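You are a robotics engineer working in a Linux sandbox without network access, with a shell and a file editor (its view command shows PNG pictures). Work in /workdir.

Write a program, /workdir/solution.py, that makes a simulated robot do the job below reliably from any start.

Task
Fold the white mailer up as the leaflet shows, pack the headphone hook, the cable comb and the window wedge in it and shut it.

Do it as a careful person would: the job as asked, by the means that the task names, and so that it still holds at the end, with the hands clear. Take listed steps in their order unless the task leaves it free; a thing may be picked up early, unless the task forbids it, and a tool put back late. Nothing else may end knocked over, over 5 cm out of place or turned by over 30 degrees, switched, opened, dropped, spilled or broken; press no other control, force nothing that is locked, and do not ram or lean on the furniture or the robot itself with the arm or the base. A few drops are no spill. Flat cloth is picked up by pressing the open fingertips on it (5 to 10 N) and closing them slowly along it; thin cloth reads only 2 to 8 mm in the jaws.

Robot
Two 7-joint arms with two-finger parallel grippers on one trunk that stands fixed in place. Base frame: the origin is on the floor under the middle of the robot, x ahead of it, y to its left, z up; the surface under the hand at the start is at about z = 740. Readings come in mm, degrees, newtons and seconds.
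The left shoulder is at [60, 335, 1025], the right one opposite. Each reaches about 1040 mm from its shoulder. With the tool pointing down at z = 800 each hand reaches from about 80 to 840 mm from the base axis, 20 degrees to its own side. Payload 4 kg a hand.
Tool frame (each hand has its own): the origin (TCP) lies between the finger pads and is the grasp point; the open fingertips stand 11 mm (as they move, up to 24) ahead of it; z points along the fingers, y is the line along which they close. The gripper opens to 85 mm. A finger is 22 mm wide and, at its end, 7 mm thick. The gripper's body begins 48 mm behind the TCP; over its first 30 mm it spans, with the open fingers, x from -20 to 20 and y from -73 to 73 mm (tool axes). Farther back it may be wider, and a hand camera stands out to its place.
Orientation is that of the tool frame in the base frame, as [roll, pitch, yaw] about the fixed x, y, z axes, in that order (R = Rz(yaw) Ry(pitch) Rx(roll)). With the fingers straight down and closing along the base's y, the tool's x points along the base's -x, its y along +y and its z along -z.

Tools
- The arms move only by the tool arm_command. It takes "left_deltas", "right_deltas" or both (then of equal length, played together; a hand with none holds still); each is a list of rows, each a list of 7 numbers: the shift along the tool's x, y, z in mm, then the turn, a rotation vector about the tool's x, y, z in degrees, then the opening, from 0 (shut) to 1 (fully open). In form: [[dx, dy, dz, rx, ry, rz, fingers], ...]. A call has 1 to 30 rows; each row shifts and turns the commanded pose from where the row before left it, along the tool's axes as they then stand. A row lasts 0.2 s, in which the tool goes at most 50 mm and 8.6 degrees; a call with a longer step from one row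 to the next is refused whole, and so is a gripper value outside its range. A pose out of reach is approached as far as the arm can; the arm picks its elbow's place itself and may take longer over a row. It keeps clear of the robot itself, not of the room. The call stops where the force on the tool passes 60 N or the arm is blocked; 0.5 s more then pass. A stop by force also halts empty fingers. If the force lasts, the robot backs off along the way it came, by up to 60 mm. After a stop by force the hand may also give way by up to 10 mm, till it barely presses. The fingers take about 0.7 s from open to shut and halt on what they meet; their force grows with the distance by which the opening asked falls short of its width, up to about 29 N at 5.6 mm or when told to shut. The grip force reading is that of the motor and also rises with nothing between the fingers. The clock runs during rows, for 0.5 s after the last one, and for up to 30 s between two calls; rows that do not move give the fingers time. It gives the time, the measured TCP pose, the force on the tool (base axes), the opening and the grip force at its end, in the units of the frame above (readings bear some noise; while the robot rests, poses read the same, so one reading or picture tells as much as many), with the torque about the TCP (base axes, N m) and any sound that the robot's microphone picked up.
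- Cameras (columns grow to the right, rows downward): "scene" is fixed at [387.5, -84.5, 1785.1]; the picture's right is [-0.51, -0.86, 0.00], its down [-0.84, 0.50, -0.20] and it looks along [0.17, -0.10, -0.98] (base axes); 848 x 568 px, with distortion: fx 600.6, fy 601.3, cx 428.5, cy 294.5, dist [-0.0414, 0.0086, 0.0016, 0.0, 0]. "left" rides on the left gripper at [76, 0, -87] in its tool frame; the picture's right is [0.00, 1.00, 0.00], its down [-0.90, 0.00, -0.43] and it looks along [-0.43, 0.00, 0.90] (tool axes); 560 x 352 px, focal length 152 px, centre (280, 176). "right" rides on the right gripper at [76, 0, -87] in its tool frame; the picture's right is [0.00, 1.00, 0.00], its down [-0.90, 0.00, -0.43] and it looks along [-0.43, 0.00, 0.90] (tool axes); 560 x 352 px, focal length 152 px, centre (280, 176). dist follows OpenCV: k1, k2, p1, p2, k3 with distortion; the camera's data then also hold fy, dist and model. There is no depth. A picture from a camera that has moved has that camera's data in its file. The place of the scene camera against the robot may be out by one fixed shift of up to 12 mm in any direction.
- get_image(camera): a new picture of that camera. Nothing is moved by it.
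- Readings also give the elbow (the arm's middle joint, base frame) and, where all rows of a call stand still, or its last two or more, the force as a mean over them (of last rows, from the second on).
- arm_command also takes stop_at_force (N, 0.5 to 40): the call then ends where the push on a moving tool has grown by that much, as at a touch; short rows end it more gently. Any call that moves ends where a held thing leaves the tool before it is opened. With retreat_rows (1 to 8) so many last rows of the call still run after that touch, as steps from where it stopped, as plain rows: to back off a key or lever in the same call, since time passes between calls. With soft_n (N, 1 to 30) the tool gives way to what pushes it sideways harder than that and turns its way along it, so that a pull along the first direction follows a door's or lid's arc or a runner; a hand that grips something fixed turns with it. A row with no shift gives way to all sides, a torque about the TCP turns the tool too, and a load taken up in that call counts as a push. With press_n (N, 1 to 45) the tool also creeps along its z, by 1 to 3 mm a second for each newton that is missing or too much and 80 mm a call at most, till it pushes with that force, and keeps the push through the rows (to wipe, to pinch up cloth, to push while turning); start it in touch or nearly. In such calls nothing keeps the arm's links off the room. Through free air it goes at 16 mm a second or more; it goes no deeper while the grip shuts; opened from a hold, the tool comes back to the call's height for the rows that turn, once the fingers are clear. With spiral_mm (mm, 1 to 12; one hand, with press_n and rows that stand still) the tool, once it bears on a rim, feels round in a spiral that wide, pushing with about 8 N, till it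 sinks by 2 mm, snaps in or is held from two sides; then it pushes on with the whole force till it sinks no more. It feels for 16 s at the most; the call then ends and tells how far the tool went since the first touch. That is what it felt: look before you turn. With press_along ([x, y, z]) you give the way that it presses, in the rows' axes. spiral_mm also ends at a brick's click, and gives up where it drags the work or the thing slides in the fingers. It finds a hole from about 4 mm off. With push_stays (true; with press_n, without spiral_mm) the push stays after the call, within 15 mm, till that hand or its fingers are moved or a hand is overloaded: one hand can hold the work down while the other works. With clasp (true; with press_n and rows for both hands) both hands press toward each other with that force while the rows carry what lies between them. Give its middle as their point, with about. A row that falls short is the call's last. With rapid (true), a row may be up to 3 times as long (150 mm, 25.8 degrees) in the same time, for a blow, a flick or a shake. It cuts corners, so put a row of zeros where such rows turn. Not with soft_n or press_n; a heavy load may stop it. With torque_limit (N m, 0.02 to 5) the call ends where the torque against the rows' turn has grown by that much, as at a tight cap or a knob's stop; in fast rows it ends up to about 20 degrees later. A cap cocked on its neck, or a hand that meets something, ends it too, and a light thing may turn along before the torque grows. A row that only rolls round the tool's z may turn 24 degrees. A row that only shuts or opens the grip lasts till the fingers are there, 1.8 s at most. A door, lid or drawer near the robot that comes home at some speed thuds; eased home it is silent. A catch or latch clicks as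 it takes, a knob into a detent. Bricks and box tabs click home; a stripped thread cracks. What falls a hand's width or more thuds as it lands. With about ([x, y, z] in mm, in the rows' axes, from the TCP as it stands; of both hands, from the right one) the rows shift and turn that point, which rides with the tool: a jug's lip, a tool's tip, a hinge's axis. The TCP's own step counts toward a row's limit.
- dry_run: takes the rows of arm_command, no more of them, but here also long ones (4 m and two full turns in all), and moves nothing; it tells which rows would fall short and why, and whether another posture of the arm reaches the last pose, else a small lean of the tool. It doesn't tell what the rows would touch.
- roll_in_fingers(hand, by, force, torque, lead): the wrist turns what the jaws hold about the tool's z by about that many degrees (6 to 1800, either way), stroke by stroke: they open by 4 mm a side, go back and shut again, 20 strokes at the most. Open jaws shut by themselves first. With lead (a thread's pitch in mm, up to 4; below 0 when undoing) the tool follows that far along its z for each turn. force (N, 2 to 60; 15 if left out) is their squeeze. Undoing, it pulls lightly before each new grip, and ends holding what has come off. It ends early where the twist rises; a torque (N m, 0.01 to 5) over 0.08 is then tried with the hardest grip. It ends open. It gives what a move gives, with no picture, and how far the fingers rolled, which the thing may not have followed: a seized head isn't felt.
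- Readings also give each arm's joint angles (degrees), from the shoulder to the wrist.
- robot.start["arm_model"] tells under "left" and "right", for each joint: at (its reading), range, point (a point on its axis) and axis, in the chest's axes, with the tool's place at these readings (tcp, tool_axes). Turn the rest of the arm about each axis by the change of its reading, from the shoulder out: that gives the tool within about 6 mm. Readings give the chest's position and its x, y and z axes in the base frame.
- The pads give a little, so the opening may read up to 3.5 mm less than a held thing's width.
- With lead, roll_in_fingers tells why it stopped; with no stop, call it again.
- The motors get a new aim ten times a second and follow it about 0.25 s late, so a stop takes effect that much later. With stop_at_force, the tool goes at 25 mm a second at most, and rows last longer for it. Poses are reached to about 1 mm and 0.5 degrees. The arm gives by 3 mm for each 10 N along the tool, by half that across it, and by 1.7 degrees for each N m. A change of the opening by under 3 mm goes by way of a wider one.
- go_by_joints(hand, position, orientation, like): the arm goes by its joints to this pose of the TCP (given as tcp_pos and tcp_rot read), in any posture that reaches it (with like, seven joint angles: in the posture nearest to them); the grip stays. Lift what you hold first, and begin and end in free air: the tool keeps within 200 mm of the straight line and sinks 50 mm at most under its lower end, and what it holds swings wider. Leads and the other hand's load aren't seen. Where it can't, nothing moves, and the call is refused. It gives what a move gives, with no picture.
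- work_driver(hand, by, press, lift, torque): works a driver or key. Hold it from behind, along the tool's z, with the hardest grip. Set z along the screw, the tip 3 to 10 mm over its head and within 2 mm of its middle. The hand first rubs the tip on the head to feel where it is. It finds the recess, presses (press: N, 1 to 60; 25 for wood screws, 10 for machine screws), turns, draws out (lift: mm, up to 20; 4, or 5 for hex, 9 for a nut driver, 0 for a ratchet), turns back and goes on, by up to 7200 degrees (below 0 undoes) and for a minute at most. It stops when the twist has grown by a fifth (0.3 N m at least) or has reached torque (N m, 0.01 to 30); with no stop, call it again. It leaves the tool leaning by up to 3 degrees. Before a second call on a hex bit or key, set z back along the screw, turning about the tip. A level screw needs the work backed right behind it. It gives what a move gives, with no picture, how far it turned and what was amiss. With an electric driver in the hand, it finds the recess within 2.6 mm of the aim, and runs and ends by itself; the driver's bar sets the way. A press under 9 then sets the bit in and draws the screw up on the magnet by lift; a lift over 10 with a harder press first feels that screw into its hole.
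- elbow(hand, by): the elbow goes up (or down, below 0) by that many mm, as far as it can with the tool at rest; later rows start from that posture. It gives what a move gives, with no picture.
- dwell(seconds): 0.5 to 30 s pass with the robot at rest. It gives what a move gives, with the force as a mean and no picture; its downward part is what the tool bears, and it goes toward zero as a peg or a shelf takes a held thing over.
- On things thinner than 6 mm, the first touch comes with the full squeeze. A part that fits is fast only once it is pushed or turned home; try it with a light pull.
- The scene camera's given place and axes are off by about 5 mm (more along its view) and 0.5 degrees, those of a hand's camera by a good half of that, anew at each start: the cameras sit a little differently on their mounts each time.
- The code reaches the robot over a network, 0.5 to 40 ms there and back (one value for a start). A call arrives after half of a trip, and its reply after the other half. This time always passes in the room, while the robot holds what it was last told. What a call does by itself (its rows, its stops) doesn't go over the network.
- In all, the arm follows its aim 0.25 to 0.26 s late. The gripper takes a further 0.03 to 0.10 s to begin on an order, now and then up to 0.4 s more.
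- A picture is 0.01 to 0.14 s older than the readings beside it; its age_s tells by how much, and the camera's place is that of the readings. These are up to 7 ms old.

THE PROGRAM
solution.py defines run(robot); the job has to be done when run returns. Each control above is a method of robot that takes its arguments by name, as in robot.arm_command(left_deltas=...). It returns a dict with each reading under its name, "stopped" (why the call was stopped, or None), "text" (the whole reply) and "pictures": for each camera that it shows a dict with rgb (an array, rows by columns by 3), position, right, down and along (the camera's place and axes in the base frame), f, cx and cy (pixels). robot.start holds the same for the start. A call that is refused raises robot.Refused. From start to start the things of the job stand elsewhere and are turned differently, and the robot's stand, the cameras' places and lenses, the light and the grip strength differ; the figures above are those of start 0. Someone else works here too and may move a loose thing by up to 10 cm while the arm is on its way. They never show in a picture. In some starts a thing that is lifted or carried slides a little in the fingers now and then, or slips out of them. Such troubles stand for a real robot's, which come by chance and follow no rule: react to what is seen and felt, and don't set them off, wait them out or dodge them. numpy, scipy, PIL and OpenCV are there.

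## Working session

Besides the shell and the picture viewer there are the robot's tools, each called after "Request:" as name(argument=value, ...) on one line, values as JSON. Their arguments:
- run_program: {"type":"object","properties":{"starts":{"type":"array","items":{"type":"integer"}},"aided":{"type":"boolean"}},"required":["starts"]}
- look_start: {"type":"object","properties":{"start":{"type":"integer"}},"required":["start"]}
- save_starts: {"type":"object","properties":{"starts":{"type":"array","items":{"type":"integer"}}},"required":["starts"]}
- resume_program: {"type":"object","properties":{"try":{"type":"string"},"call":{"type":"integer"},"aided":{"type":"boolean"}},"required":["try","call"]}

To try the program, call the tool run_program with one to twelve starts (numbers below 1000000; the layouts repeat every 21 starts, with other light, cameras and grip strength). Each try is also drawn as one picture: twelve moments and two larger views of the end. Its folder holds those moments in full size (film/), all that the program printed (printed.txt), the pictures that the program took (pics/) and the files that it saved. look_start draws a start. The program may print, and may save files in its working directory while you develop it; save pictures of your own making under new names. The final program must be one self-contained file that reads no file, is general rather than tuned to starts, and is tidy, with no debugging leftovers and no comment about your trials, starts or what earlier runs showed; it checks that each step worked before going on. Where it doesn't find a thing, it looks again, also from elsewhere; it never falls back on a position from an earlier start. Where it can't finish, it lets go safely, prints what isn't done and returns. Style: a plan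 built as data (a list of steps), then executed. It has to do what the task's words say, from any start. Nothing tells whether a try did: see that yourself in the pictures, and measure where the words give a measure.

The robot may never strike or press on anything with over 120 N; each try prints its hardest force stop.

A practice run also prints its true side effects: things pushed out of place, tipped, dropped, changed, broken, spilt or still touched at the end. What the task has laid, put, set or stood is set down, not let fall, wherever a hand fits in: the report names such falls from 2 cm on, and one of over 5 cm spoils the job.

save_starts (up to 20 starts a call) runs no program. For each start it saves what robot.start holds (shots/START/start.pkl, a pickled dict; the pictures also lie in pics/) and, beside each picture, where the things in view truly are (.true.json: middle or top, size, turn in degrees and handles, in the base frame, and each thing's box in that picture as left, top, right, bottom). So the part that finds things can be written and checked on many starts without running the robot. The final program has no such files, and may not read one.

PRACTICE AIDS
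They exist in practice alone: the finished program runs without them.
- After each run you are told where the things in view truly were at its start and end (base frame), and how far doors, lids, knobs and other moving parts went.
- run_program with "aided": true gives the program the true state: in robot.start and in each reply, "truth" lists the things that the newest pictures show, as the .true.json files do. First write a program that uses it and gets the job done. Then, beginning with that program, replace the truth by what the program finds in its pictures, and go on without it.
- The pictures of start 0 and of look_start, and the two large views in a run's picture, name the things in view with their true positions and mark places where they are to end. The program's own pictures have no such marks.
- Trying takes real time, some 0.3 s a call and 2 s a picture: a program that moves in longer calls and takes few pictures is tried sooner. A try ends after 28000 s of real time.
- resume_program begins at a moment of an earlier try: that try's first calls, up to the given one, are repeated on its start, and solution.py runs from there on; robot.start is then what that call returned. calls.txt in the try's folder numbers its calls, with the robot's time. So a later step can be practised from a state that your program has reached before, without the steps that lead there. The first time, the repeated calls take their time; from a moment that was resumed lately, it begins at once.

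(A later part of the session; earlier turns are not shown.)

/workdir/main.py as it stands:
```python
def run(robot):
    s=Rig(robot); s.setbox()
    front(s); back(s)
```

View /workdir/tmp/o.png

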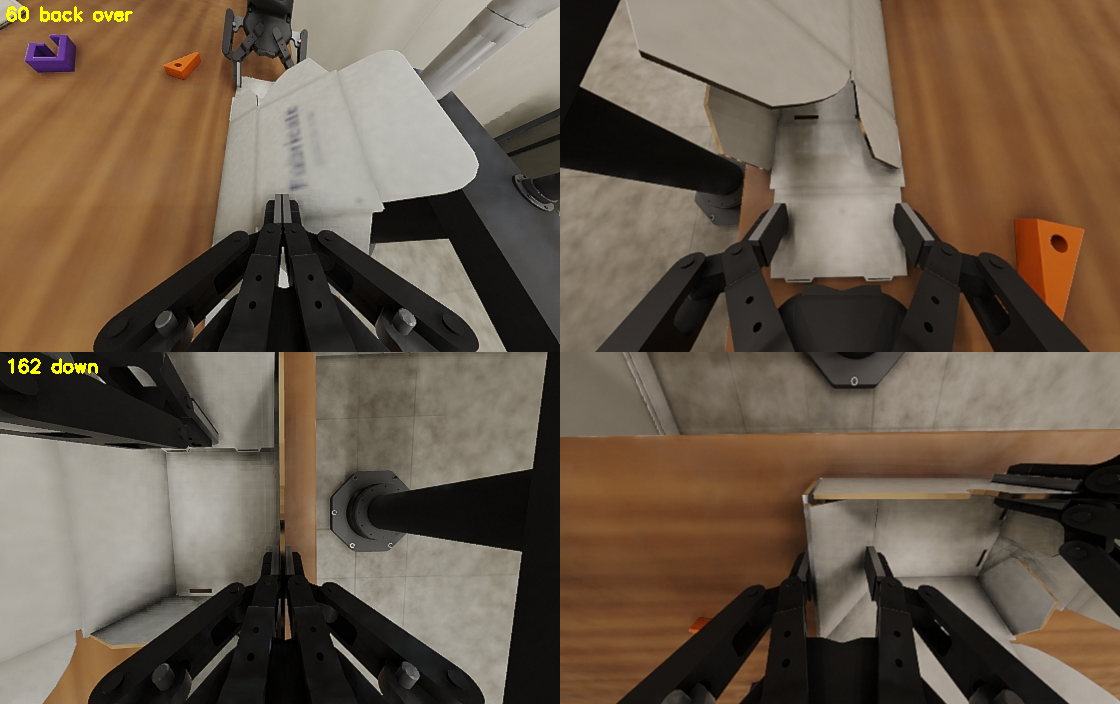

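```bash
cd /workdir; wc -l src/*.py; ls runs | tail -20
```

```text
   50 src/coll.py
   59 src/dev.py
   82 src/fake.py
  109 src/geo.py
   33 src/kin.py
   15 src/m2.py
   28 src/main.py
  174 src/rig.py
  266 src/steps.py
   22 src/t1.py
  838 total
017_start9
018_start9
019_start14
019_start9
020_start9
021_start12
021_start14
021_start5
021_start9
022_start12
023_start12
023_start5
023_start9
024_start12
024_start9
025_start12
025_start9
026_start9
027_start14
027_start9
```

```bash
cd /workdir; cat src/geo.py src/rig.py
```

```text
import numpy as np
import cv2
from scipy.spatial.transform import Rotation as Rot

# ---------------------------------------------------------------- geometry
# The mailer's own frame: u to its right, v toward the lid, z up from the table.
U, V, Z = np.eye(3)
CARD = 3.0


def vec(*a):
    return np.array(a, float)


def sin(a):
    return np.sin(np.radians(a))


def cos(a):
    return np.cos(np.radians(a))


def unit(v):
    return np.asarray(v, float) / np.linalg.norm(v)


def rot(axis, degrees):
    return Rot.from_rotvec(unit(axis) * np.radians(degrees)).as_matrix()


def span(a, b, step):
    return np.linspace(a, b, max(2, int(np.ceil(abs(b - a) / step)) + 1))


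def down(camera, lean_u=0.0, lean_v=0.0):
    """Tool axes: fingers down, camera toward `camera`, wrist leaning by so many degrees along u and v."""
    x = unit(camera)
    axes = np.stack([x, np.cross(-Z, x), -Z], 1)
    return rot(-U, lean_v) @ rot(V, lean_u) @ axes


def both_halves(half):
    return half + [(-u, v) for u, v in half[::-1]]


def panel_table():
    """name: (parent, flat direction away from the crease, distance of the crease, flat outline)."""
    table = {
        'floor': (None, V, 0, both_halves([(93.2, -56.4), (93.2, 56.4)])),
        'front': ('floor', -V, 56.4, both_halves([(0, -109.4), (7, -112.4), (10, -119.4), (90, -119.4), (90, -56.4)])),
        'back': ('floor', V, 56.4, both_halves([(90, 56.4), (90, 119.4)])),
        'lid': ('back', V, 119.4, both_halves([(82, 119.4), (82, 228.7)])),
        'tuck': ('lid', V, 228.7, both_halves([(77.5, 228.7), (77.5, 263), (74.5, 274.5), (66, 283), (54.5, 286)])),
    }
    ear = [(90, 59), (138, 59), (142, 63), (142, 102), (118, 116.4), (90, 118.4)]
    wing = [(82, 122.5), (93, 125), (103, 130.5), (113, 138.5), (123, 150.5), (136, 169.5), (136, 203.5), (82, 222.5)]
    for side, s in (('R', 1), ('L', -1)):
        for name, parent, crease, outline in (
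                ('front ear', 'front', 90, [(u, -v) for u, v in ear]),
                ('back ear', 'back', 90, ear),
                ('outer', 'floor', 93.2, [(93.2, -58), (156.2, -58), (156.2, 58), (93.2, 58)]),
                ('top', 'outer ' + side, 156.2, [(156.2, -54), (163.1, -54), (163.1, 54), (156.2, 54)]),
                ('inner', 'top ' + side, 163.1, [(163.1, -54), (224.5, -51), (224.5, 51), (163.1, 54)]),
                ('wing', 'lid', 82, wing)):
            table[f'{name} {side}'] = (parent, s * U, crease, [(s * u, v) for u, v in outline])
    return {k: (p, out, d, np.array(o, float)) for k, (p, out, d, o) in table.items()}


PANELS = panel_table()


def placements(angles):
    """For each panel the rotation and shift that carry its flat points to where the angles put them."""
    placed = {'floor': (np.eye(3), np.zeros(3))}
    for name, (parent, out, crease, _) in PANELS.items():
        if parent:
            turn, pivot = rot(np.cross(out, Z), angles.get(name, 0.0)), out * crease + Z * CARD / 2
            R, t = placed[parent]
            placed[name] = (R @ turn, R @ (pivot - turn @ pivot) + t)
    return placed


def spot(angles, panel, u, v, z=0.0):
    """Where the point (u, v, z) of the flat blank is; z = 0 is the face that ends up outside."""
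    R, t = placements(angles)[panel]
    return R @ vec(u, v, z) + t


def tip_ahead(gap):
    """How far the fingertips stand ahead of the TCP at this opening (mm)."""
    return np.sqrt(57.5 ** 2 - (gap / 2 - 5.7) ** 2) - 33.0


def finger_points(gap):
    """Points on the fingers' outline, in tool axes, from the middle between the fingertips."""
    depth = np.arange(0, 57, 2.0)
    thick = np.interp(depth, [0, 2, 4, 19, 20, 47, 56], [3.5, 6, 6.5, 6.5, 14, 31, 36])
    wide = np.where(depth < 40, 11, 19.5)
    return np.array([(a * w, b * (gap / 2 + c * t), -d) for d, t, w in zip(depth, thick, wide)
                     for a in (-1, -0.5, 0, 0.5, 1) for b in (-1, 1) for c in (0, 0.5, 1)])


def against(angles, panel, u, v, axes):
    """Where the shut fingertips are when they bear on the panel's outer face near its flat point (u, v)."""
    R, t = placements(angles)[panel]
    points = finger_points(0) @ axes.T @ R + vec(u, v, 0)
    outline = PANELS[panel][3].astype(np.float32)
    over = [p[2] for p in points if cv2.pointPolygonTest(outline, (p[0], p[1]), False) >= 0]
    return R @ vec(u, v, -max(over)) + t


# ---------------------------------------------------------------- moving the hands
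HANDS = ('left', 'right')
WIDEST = 85.0
POSTURE = {'left': [-5, 25, -40, 82, 16, 80, 140], 'right': [-30, 33, -68, 87, 30, 82, 140]}


class GiveUp(Exception):
    """A step could not be done."""


def turn_between(a, b):
    return Rot.from_matrix(a.T @ b).as_rotvec()


class Arms:
    """Both hands. A pose is (TCP position, tool axes, gap) in the base frame."""

    def __init__(self, robot):
        self.robot, self.reply = robot, robot.start
        self.aim = {}
        for hand in HANDS:
            gap = self.gap(hand)
            self.aim[hand] = (*self.measured(hand), 0.0 if gap < 4 else min(gap, WIDEST))
        self.settled = dict.fromkeys(HANDS, 1)

    def measured(self, hand):
        return (vec(*self.reply[hand + '_tcp_pos']),
                Rot.from_euler('xyz', self.reply[hand + '_tcp_rot'], degrees=True).as_matrix())

    def gap(self, hand):
        return self.reply[hand + '_gripper_width']

    def force(self, hand):
        return vec(*self.reply[hand + '_contact_force'])

    def cut_into_rows(self, paths, step):
        """The same number of short steps for each hand, through its poses."""
        rows, at = {hand: [] for hand in paths}, dict(self.aim)
        for i in range(max(map(len, paths.values()))):
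            goal = {hand: path[min(i, len(path) - 1)] for hand, path in paths.items()}
            turns = {hand: turn_between(at[hand][1], goal[hand][1]) for hand in paths}
            count = max(1, *(int(np.ceil(max(np.linalg.norm(goal[hand][0] - at[hand][0]) / step,
                                             np.degrees(np.linalg.norm(turns[hand])) / 8.4))) for hand in paths))
            for hand in paths:
                (p, R, gap), (q, _, new_gap) = at[hand], goal[hand]
                rows[hand] += [(p + f * (q - p), R @ Rot.from_rotvec(f * turns[hand]).as_matrix(),
                                gap + f * (new_gap - gap)) for f in np.arange(1, count + 1) / count]
            at.update(goal)
        return rows

    def move(self, paths, step=40, free=False, **options):
        """Take hands through lists of poses. Returns whether a touch ended the move."""
        rows = self.cut_into_rows(paths, step)
        while any(rows.values()):
            deltas = {}
            for hand in rows:
                deltas[hand + '_deltas'] = []
                for q, Q, gap in rows[hand][:30]:
                    p, R, _ = self.aim[hand]
                    deltas[hand + '_deltas'].append(
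                        [*map(float, R.T @ (q - p)), *map(float, np.degrees(turn_between(R, Q))), gap / WIDEST])
                    self.aim[hand] = (q, Q, gap)
            self.reply = self.robot.arm_command(**deltas, **options)
            text, stopped = self.reply['text'], self.reply['stopped']
            short = 'out of reach' in text
            if stopped or short or 'press_n' in options:
                for hand in rows:
                    self.take_over(hand, pressing=not (stopped or short))
            if short:
                raise GiveUp('a pose is out of reach')
            done = 30
            if stopped:
                if 'left the tool' not in text:
                    if 'stop_at_force' in options:
                        return True
                    raise GiveUp('the hand met something: ' + str(stopped))
                done = int(re.search(r'row (\d+)', text).group(1))
                rest = {hand: rows[hand][min(done, len(rows[hand]) - 1):] for hand in rows}
                rows, done = self.cut_into_rows(rest, step), 0
            rows = {hand: rows[hand][done:] for hand in rows}
        if free:
            for hand in paths:
                self.trim(hand)
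        return False

    def take_over(self, hand, pressing):
        """The robot has moved its aim by itself: infer it from the pose and the force."""
        p, R = self.measured(hand)
        give = R @ ((R.T @ self.force(hand)) * vec(0.6, 0.6, 0.3)) if pressing else 0
        self.aim[hand] = (p - give, self.aim[hand][1] if pressing else R, self.aim[hand][2])
        self.settled[hand] = 0

    def trim(self, hand):
        """In free air the hand stands at its aim, give or take the servo's error."""
        self.settled[hand] += 1
        share = max(0.25, 1 / self.settled[hand])
        (p, R), (q, Q, gap) = self.measured(hand), self.aim[hand]
        self.aim[hand] = (q + share * (p - q), Q @ Rot.from_rotvec(share * turn_between(Q, R)).as_matrix(), gap)

    def untwist(self, hand):
        """Put the arm in its posture with the elbow out and the wrist free to turn inward."""
        if self.reply[hand + '_joint angles'][6] > 0:
            return
        self.reply = self.robot.go_by_joints(hand=hand, position=self.reply[hand + '_tcp_pos'],
                                             orientation=self.reply[hand + '_tcp_rot'], like=POSTURE[hand])
        self.take_over(hand, pressing=False)

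    def swing(self, hand, goal):
        """Poses up to the goal that turn about the vertical the way the wrist allows."""
        sense = 1 if hand == 'right' else -1

        def heading_and_lean(R):
            axis = np.cross(-Z, R[:, 2])
            lean = axis * np.arccos(np.clip(-R[2, 2], -1, 1)) / max(np.linalg.norm(axis), 1e-9)
            x = Rot.from_rotvec(-lean).apply(R[:, 0])
            return (sense * np.degrees(np.arctan2(x[1], -x[0])) + 70) % 360 - 70, lean

        (p, R, _), (q, Q, gap) = self.aim[hand], goal
        (a, lean_a), (b, lean_b) = heading_and_lean(R), heading_and_lean(Q)
        poses = []
        for f in np.linspace(0, 1, 7)[1:] if abs(b - a) > 100 else [1.0]:
            heading = sense * (a + f * (b - a))
            lean = Rot.from_rotvec(lean_a + f * (lean_b - lean_a)).as_matrix()
            poses.append((p + f * (q - p), lean @ down(vec(-cos(heading), sin(heading), 0)), gap))
        return poses


class Bench:
    """The hands, named by the side of the mailer that they work on (+1, -1) and moved in its frame."""

    def __init__(self, robot):
        self.robot, self.arms = robot, Arms(robot)
        self.origin, self.axes, self.angles = np.zeros(3), np.eye(3), {}
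        self.hands = {1: 'right', -1: 'left'}

    def pose(self, tip, axes, gap=0.0, at=(0, 0, 0)):
        """The pose that puts the fingertips' middle, or the point `at` from it in tool axes, at `tip`."""
        R = self.axes @ axes
        return self.origin + self.axes @ vec(*tip) - R @ (Z * tip_ahead(gap) + vec(*at)), R, gap

    def shifted(self, side, shift=(0, 0, 0), gap=None):
        p, R, old_gap = self.arms.aim[self.hands[side]]
        return p + self.axes @ vec(*shift), R, old_gap if gap is None else gap

    def tip(self, side, at=(0, 0, 0)):
        hand = self.hands[side]
        p, R = self.arms.measured(hand)
        return self.axes.T @ (p + R @ (Z * tip_ahead(self.arms.gap(hand)) + vec(*at)) - self.origin)

    def force(self, side):
        return self.axes.T @ self.arms.force(self.hands[side])

    def move(self, paths, **options):
        return self.arms.move({self.hands[side]: path for side, path in paths.items()}, **options)

    def travel(self, goals):
        self.move({side: self.arms.swing(self.hands[side], goal) for side, goal in goals.items()}, step=48, free=True)

    def push(self, side, path, newtons, direction, **options):
        """Follow a path while pushing along a direction with a steady force."""
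        along = self.arms.aim[self.hands[side]][1].T @ self.axes @ unit(direction)
        self.move({side: path}, press_n=newtons, press_along=list(map(float, along)), **options)

    def touch_down(self, side, reach=16):
        if not self.move({side: [self.shifted(side, -Z * reach)]}, step=3, stop_at_force=4):
            raise GiveUp('nothing is under the fingers')

    def hold_down(self, side, newtons=25, brace=0):
        """Press on the card and keep pressing; `brace` newtons of pull toward the front meet a push that is to come."""
        self.push(side, [self.shifted(side)] * 6, newtons, -Z, push_stays=True)
        if brace:
            self.push(side, [self.shifted(side, V * (self.force(side)[1] - brace) / 1.6)] * 2, newtons, -Z, step=4, push_stays=True)
```

```bash
cd /workdir; cat src/steps.py src/dev.py src/main.py; cat mk.sh last.sh
```

```text
# ---------------------------------------------------------------- folding
def named(panel, side):
    return f"{panel} {'R' if side > 0 else 'L'}"


def drag(b, middle, heading, pivot, radius):
    """Both hands press lightly on the card and take it one stroke toward a place and a heading of its u axis."""
    turn = np.clip((heading - np.degrees(np.arctan2(b.axes[1, 0], b.axes[0, 0])) + 180) % 360 - 180, -56, 56)
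    start, goal = b.origin + b.axes @ pivot, vec(*middle[:2], b.origin[2])
    spoke = b.axes @ U if radius > 120 else rot(Z, -turn / 2) @ -V

    def pose(side, share, height):
        R = down(vec(-cos(30), side * sin(30), 0), 0, -side * 15)
        tip = start + share * (goal - start) + rot(Z, share * turn) @ spoke * side * radius + Z * height
        return tip - R @ Z * tip_ahead(0), R, 0.0

    b.travel({side: pose(side, 0, 110) for side in b.hands})
    b.move({side: [pose(side, 0, 12)] for side in b.hands}, free=True)
    for side in b.hands:
        b.move({side: [b.shifted(side, -Z * 14)]}, step=3, stop_at_force=3)
    depth = {side: b.tip(side)[2] - 2.5 for side in b.hands}
    b.move({side: [pose(side, share, depth[side]) for share in np.linspace(0, 1, 9)] for side in b.hands}, step=12)
    b.move({side: [pose(side, 1, 25), pose(side, 1, 110)] for side in b.hands}, free=True)
    b.origin, b.axes = goal - rot(Z, turn) @ b.axes @ pivot, rot(Z, turn) @ b.axes
    b.look('dragged')


def turn_blank(b):
    pivot = vec(0, 45, 0)
    middle = b.origin + b.axes @ pivot - vec(45, 0, 0)
    while b.axes[1, 0] > -cos(33):
        drag(b, middle, -90, pivot, 95)


def ready(b, side, gap=0.0):
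    """A pose beside the mailer from which the hand's camera sees it."""
    return b.pose((side * 215, -75, 170), down(-side * U - V, side * 15, -10), gap)


def lift_front(b):
    s = b.pusher = -1 if (b.origin - b.axes @ V * 120)[1] < 0 else 1
    u, lifter, holder, at = s * 28, down(-V, 0, 1), down(V, -s * 22, 2), (-11, 0, 0)
    b.travel({-s: b.pose((-s * 40, 30, 110), holder), s: b.pose((s * 70, -115, 110), lifter)})
    b.move({-s: [b.pose((u, 18, 50), holder), b.pose((u, 18, 14), holder)],
            s: [b.pose((u, -116, 40), lifter), b.pose((u, -105, 11), lifter, at=at)]}, free=True)
    b.hold_down(-s, 29, 7.5)
    b.touch_down(s)
    low = b.tip(s, at)[2] - 3.0
    b.move({s: [b.shifted(s, Z * 3), b.shifted(s, (0, -24, 3)), b.pose((u, -129, low), lifter, at=at)]}, step=12)
    b.push(s, [b.shifted(s, V * min(3 * row, 12)) for row in range(1, 10)], 17, V)
    edge = b.tip(s, at)[1]
    for start, end in ((0, 21), (21, 48)):
        b.push(s, [b.shifted(s, 63 * vec(0, cos(start) - cos(a), sin(a) - sin(start))) for a in span(start, end, 3)], 16, V)
        b.peek('lifting')
        if b.tip(s, at)[1] > edge + 63 * (1 - cos(end)) + 9:
            break
    b.move({s: [b.shifted(s, (0, -28, -2)), b.shifted(s, (0, -54, -8))]}, free=True)
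    b.move({-s: [b.shifted(-s, (0, 5, 26)), b.pose((u, 40, 20), holder)]}, free=True)
    b.look('front lifted', {'front': 20})
    if b.angles['front'] < 12:
        raise GiveUp('the front wall did not come up')


def crease_front(b, over=144, hold=6):
    s = b.pusher
    u, wedge, holder, at = s * 28, down(-V, 0, -20), down(V, -s * 22, 2), (-11, 0, 0)

    def path(angles, slack=0):
        tips = [spot({'front': a}, 'front', u, -102.4) if a >= 70 else
                spot({'front': a}, 'front', u, -119.4) - 17 * vec(0, -sin(20), cos(20)) for a in angles]
        return [b.pose(np.maximum(tip - V * slack, (-999, -999, 10.5)), wedge, at=at) for tip in tips]

    b.move({-s: [b.pose((u, 40, 14), holder)], s: path([15], 14)}, free=True)
    b.hold_down(-s)
    b.move({s: path(span(20, over, 9))})
    b.robot.dwell(seconds=hold)
    b.peek('front over')
    b.move({s: path(span(over, 90, 12)) + path([80], 14)})
    b.angles['front'] = 84
    b.move({-s: [b.shifted(-s, (0, 0, 25)), b.shifted(-s, (-s * 58, -10, 100))],
            s: [b.shifted(s, (0, -10, 25)), b.shifted(s, (s * 120, -10, 80))]}, free=True)
    b.look('front done')


def grip_front(b, side, lean, other):
    """The hand takes the front wall between its fingers and sets it upright."""
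    axes, top = down(-side * U, side * lean), -56.4 - 45 * cos(b.angles['front'])
    b.travel({side: b.pose((side * 42, top, 100), axes, 45), -side: other})
    b.move({side: [b.pose((side * 42, top, 26), axes, 45)]}, free=True)
    b.move({side: [b.pose((side * 42, np.interp(gap, [12, 45], [-56.4, top]), 26), axes, gap) for gap in (32, 20, 8, 0, 0)]})
    b.angles['front'] = 90


def release_front(b, side):
    axes = b.axes.T @ b.arms.aim[b.hands[side]][1]
    b.move({side: [b.shifted(side, Z * 3, 14), b.shifted(side, Z * 8, 36), b.shifted(side, Z * 8 - axes @ Z * 70, 36)]}, free=True)


def carried(b, side, turn, pivot, shift=(0, 0, 0)):
    """The hand's pose after a turn about a point and a shift, both in the mailer's frame."""
    p, R, gap = b.arms.aim[b.hands[side]]
    turn, pivot = b.axes @ turn @ b.axes.T, b.origin + b.axes @ vec(*pivot)
    return pivot + turn @ (p - pivot) + b.axes @ vec(*shift), turn @ R, gap


def slide(b, side, x):
    """The hand slides the mailer by its front wall till it stands square before the robot, at this distance."""
    turn = -90 - np.degrees(np.arctan2(b.axes[1, 0], b.axes[0, 0]))
    shift = b.axes.T @ (vec(x, np.clip(b.origin[1], -15, 15), b.origin[2]) - b.origin)
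    if abs(turn) > 3 or np.linalg.norm(shift) > 8:
        b.move({side: [carried(b, side, rot(Z, f * turn), (0, 0, 0), f * shift) for f in np.linspace(0, 1, 8)]}, step=20)
        b.origin, b.axes = b.origin + b.axes @ shift, rot(Z, turn) @ b.axes
    b.look('slid')


def under_lid(b, s, angle, load=1.0):
    """The pose in which the shut fingers, coming from the side, bear on the lid's outer face."""
    axes = down(-s * U, s * np.interp(angle, [30, 90], [62, 52]), np.interp(angle, [20, 90, 140], [-5, 22, 12]))
    return b.pose(against({'back': angle, 'lid': 6 * load}, 'lid', s * 66, 163, axes), axes)


def lift_back(b, up_to=84):
    s = b.pusher
    axes, holder = down(-s * U, s * 62, -5), down(s * U, -s * 20, -15)
    grip_front(b, -s, -10, ready(b, s))
    slide(b, -s, b.origin[0] - 10 - 40 * abs(b.axes[0, 0]))
    b.travel({s: b.pose((s * 200, 130, 110), axes)})
    level = b.shifted(-s)
    b.move({-s: [carried(b, -s, rot(-s * V, a), (-s * 160, 0, 0)) for a in (6, 12, 18)],
            s: [b.pose((s * 175, 160, 70), axes)]})
    b.peek('tilted')
    b.move({s: [b.pose((s * 140, 162, 52), axes), b.pose((s * 66, 165, 17), axes)]}, step=25)
    b.move({-s: [carried(b, -s, rot(s * V, 7), (-s * 160, 0, 0))]}, step=10)
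    release_front(b, -s)
    b.peek('on finger')
    b.move({-s: [b.pose((-s * 30, 5, 110), holder), b.pose((-s * 30, 5, 40), holder)]})
    b.move({-s: [b.pose((-s * 30, 5, 10), holder)]}, step=8)
    b.hold_down(-s, 22)
    b.peek('held')
    b.move({s: [under_lid(b, s, a) for a in span(20, up_to, 8)]})
    b.peek('back up')
    b.move({s: [under_lid(b, s, a, np.interp(a, [44, up_to], [0, 1])) for a in span(up_to, 36, 12)]})
    b.angles['back'] = 44
    b.move({-s: [b.shifted(-s, (0, 0, 25)), b.shifted(-s, (-s * 30, -10, 100))]}, free=True)
    b.look('back lifted')
    if b.angles['back'] < 28:
        raise GiveUp('the back wall did not come up')


def crease_back(b, over=140, hold=12):
    s = b.pusher
    holder = down(s * U, -s * 40, 0)
    b.move({-s: [b.pose((-s * 180, 0, 100), holder, WIDEST), b.pose((-s * 180, 0, 19), holder, WIDEST)]}, free=True)
    b.hold_down(-s)
    b.move({s: [under_lid(b, s, a, np.interp(a, [44, 84], [0, 1])) for a in span(40, over, 8)]})
    b.robot.dwell(seconds=hold)
    b.peek('back over')
    b.move({s: [under_lid(b, s, a, np.interp(a, [85, over], [0, 1])) for a in span(over, 70, 12)]})
    b.angles['back'] = 84
    b.move({-s: [b.shifted(-s, (0, 0, 25)), b.shifted(-s, (0, -20, 130)), ready(b, -s)],
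            s: [b.shifted(s, (s * 100, 20, 40)), b.shifted(s, (s * 140, -70, 70)), ready(b, s)]}, step=48, free=True)
    b.look('back done')


def hold_front(b, side):
    """The hand grips the front wall and presses the mailer on the table by it."""
    grip_front(b, side, 20, ready(b, -side))
    slide(b, side, max(b.origin[0], 535))
    b.level = b.shifted(side)
    b.move({side: [b.shifted(side, -Z * 5)]})


def let_go(b, side):
    release_front(b, side)
    b.travel({side: ready(b, side), -side: ready(b, -side)})


EAR_SWEEPS = {'back ear': (56.4 + 20, [0, 60, 110, 150], [45, 45, 35, 30], [0, -3, -12, -20]),
              'front ear': (-56.4 - 22, [0, 60, 110, 150], [32, 32, 32, 28], [-15, -15, -10, 0])}


def ear_pose(b, side, ear, angle, shift=(0, 0, 0)):
    v, stations, lean_u, lean_v = EAR_SWEEPS[ear]
    camera = -V - side * U * np.interp(angle, [0, 90], [0.3, 0])
    axes = down(camera, side * np.interp(angle, stations, lean_u), np.interp(angle, stations, lean_v))
    name = named(ear, side)
    tip = against({**b.angles, name: angle}, name, side * (90 + np.interp(angle, [0, 60], [42, 38])), v, axes)
    return b.pose(tip + vec(*shift), axes)


def fold_ears(b, side, over=160):
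    for ear, back in (('back ear', 1), ('front ear', -1)):
        name = named(ear, side)
        first = min(0, b.angles.get(name, 0))
        path = [ear_pose(b, side, ear, first, (side * 60, back * 16, 70)),
                ear_pose(b, side, ear, first, (side * 30, back * 16, 5)),
                ear_pose(b, side, ear, first, (0, back * 14, 0))]
        b.move({side: path}, free=True)
        b.move({side: [ear_pose(b, side, ear, a) for a in span(first, over, 12)]})
        b.robot.dwell(seconds=2)
        b.peek(ear + ' over')
        b.move({side: [ear_pose(b, side, ear, a) for a in span(over, 80, 20)]})
        b.angles[name] = 90
        b.move({side: [ear_pose(b, side, ear, 80, (side * 45, 0, 35))]}, free=True)
    b.move({side: [b.shifted(side, (side * 20, 0, 70))]}, free=True)
    b.look('ears done')


def side_angles(side, outer, bend=0.0):
    top = min(bend / 2 if bend < 30 else bend - 15, 90)
    return {named('outer', side): outer, named('top', side): top, named('inner', side): bend - top}


def raise_side(b, s):
    axes = down(-s * U, s * 55, 0)

    def under(outer, bend):
        return b.pose(against(side_angles(s, outer, bend), named('inner', s), s * 206, -5, axes), axes)

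    b.travel({s: b.pose((s * 280, -5, 100), axes)})
    b.move({-s: [b.level]})
    b.move({-s: [carried(b, -s, rot(-s * V, a), (-s * 105, 0, 0)) for a in (4, 8, 11)],
            s: [b.pose((s * 258, -5, 55), axes)]}, step=20)
    b.peek('raised')
    b.move({s: [b.pose((s * 204, -5, 22), axes)]}, step=20)
    b.move({-s: [(b.level[0] - Z * 5, *b.level[1:])], s: [under(16, 8)]}, step=8)
    b.move({s: [under(a, 14) for a in span(20, 90, 8)] + [under(90, 30)]})
    b.robot.dwell(seconds=3)
    b.peek('side up')
    b.move({s: [under(70, 5), under(40, 0)]})
    b.angles.update(side_angles(s, 48))
    b.move({s: [b.shifted(s, (s * 45, 0, 10)), b.shifted(s, (s * 55, -50, 70)), ready(b, s)]}, free=True)
    b.look('side done')


def pincer(b, s, inner_tip, lean, gap):
    """The open hand astride a side wall, given by the inner finger's tip."""
    axes = down(-V, s * lean, 0)
    return b.pose(inner_tip + s * gap / 2 * vec(cos(lean), 0, -s * sin(lean)), axes, gap)


def roll_side(b, s):
    def pose(outer, bend, slack=0):
        lean = np.interp(bend, [0, 45, 90, 135, 172], [45, 40, 30, 15, 0])
        back = np.interp(bend, [20, 90], [6, 0]) + slack
        tip = spot(side_angles(s, outer, bend), named('inner', s), s * 211, 0, -back)
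        return pincer(b, s, tip, lean, min(72, (96 - s * tip[0]) / cos(lean)) if bend >= 90 else 72)

    rest = b.angles[named('outer', s)]
    first = pose(rest, 0, 14)
    b.travel({s: (first[0] + b.axes @ vec(s * 40, 0, 45), *first[1:])})
    b.move({s: [first]}, free=True)
    b.move({s: [pose(a, 14) for a in span(rest, 90, 8)] + [pose(90, a) for a in span(25, 90, 10)]})
    b.peek('flat on top')
    b.move({s: [pose(90, a) for a in span(98, 140, 7)]})
    b.peek('half down')
    b.move({s: [pose(90, a) for a in span(147, 180, 7)]})
    b.peek('down')
    b.move({s: [b.shifted(s, gap=0)] * 2})
    b.peek('squeezed')
    b.move({s: [b.shifted(s, gap=35)] * 2})
    b.angles.update(side_angles(s, 90, 180))
    b.move({s: [b.shifted(s, Z * 90), ready(b, s)]}, free=True)
    b.look('rolled')


# ---------------------------------------------------------------- development hooks
import time, pickle, json, traceback
np.set_printoptions(precision=1, suppress=True, linewidth=200)
TRUE = {'front wall': 'front', 'back wall': 'back', 'lid': 'lid', 'tuck flap': 'tuck'}
for _s in ('left', 'right'):
    for _a, _b in (('front ear', 'front ear'), ('back ear', 'back ear'), ('outer wall', 'outer'), ('wall top', 'top'), ('inner wall', 'inner'), ('lid wing', 'wing')):
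        TRUE[f'{_s} {_a}'] = f'{_b} {_s[0].upper()}'
def short(n): return ''.join(w[0] for w in n.split()) if ' ' in n else n[0].upper()
def log(*a): open('log.txt', 'a').write(' '.join(map(str, a)) + '\n')
class Spy:
    def __init__(s, robot):
        s.r = robot; s.start = robot.start; s.n = 0; s.th = {}; s.fresh = set(); s.b = None; s.Refused = robot.Refused; s.see(robot.start); s.t0 = time.time()
    def see(s, r):
        t = r.get('truth')
        if t is None: return
        if isinstance(t, dict): t = t.get('things', t)
        for x in t: s.th[x['name']] = x; s.fresh.add(x['name'])
    def __getattr__(s, name):
        def call(**kw):
            r = getattr(s.r, name)(**kw)
            if name == 'dry_run': return r
            s.n += 1; s.see(r)
            if name != 'get_image' and s.b is not None and s.b.hands:
                import sys
                f = sys._getframe(1)
                while f.f_code.co_name in ('move', 'push', 'travel', '<dictcomp>', 'hold_down', 'touch_down') and f.f_back: f = f.f_back
                b = s.b; old = b.arms.reply; b.arms.reply = r
                o = f"{s.n} {f.f_code.co_name[:12]} t={r['time_s']:.0f}"
                for side, h in b.hands.items():
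                    if h + '_deltas' in kw or name != 'arm_command':
                        o += f" |{'+' if side > 0 else '-'} {b.tip(side)} e{b.axes.T @ (b.arms.measured(h)[0] - b.arms.aim[h][0])} F{b.force(side)} g{b.arms.gap(h):.0f}"
                b.arms.reply = old
                extra = [l for l in r['text'].split('\n') if not l.startswith(('left_', 'right_', 'time_s', 'chest', 'left joints', 'right joints'))]
                log(' '.join(o.split()), *[e[:18] if e.startswith('stopped in row') and 'as much' in e else e for e in extra])
            return r
        return call
def true_look(b, label='', expect={}, cams=('left', 'right'), place=True):
    b.angles.update(expect); s = b.robot; s.fresh = set(); pics = {}
    for c in cams: pics[c] = s.get_image(camera=c)['pictures'][c]
    m = s.th['white mailer']
    for k, v in TRUE.items():
        if 'white mailer ' + k in s.fresh: b.angles[v] = s.th['white mailer ' + k]['now']
    log(s.n, 'LOOK', label, ' '.join(f"{short(v)}={b.angles[v]:.0f}" for k, v in TRUE.items() if 'white mailer ' + k in s.fresh and abs(b.angles[v]) > 1.5), '|', m['centre'], m['yaw'], m['tilt'], '' if 'white mailer' in s.fresh else 'STALE', '?' + ','.join(short(v) for k, v in TRUE.items() if 'white mailer ' + k not in s.fresh and abs(b.angles.get(v, 0)) > 5), f'({time.time() - s.t0:.0f}s)')
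    pickle.dump(dict(pics=pics, label=label, truth={k: s.th[k] for k in s.fresh}, angles=dict(b.angles), reply={k: v for k, v in b.arms.reply.items() if k.startswith(('left_', 'right_'))}), open(f'look{s.n:03d}.pkl', 'wb'))
    if place: true_place(b)
def true_place(b):
    m = b.robot.th['white mailer']; b.origin = vec(*m['centre'][:2], 739.8); b.axes = rot(Z, m['yaw'])
def true_bench(robot):
    spy = Spy(robot); b = Bench(spy); spy.b = b
    if 'white mailer' not in spy.th:
        for c in ('left', 'right', 'scene'): spy.get_image(camera=c)
    true_place(b)
    return b
Bench.look = true_look
def peek(b, label):
    old = dict(b.angles); true_look(b, label, place=False); b.angles = old
Bench.peek = peek


def run(robot):
    b = true_bench(robot)
    try:
        for h in HANDS: b.arms.untwist(h)
        turn_blank(b)
        lift_front(b)
        crease_front(b)
        lift_back(b)
        crease_back(b)
        hold_front(b, -1)
        fold_ears(b, 1)
        let_go(b, -1)
        hold_front(b, 1)
        fold_ears(b, -1)
        raise_side(b, -1)
        let_go(b, 1)
        hold_front(b, -1)
        raise_side(b, 1)
        roll_side(b, 1)
        let_go(b, -1)
        hold_front(b, 1)
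        roll_side(b, -1)
        let_go(b, 1)
        b.look('end', {}, ('left', 'right', 'scene'))
    except Exception:
        log(traceback.format_exc()[-400:])
#!/bin/bash
cd /workdir/src; (echo "import re"; cat geo.py rig.py steps.py dev.py ${1:-main.py}) > ../solution.py; python3 -m py_compile ../solution.py
#!/bin/bash
# last.sh [grep-pattern] [width]: logs of the newest batch
n=$(ls /workdir/runs | tail -1 | cut -c1-3)
for d in /workdir/runs/${n}_*; do echo "== $d"; grep -E "${1:-.}" $d/log.txt | cut -c1-${2:-190}; done
```

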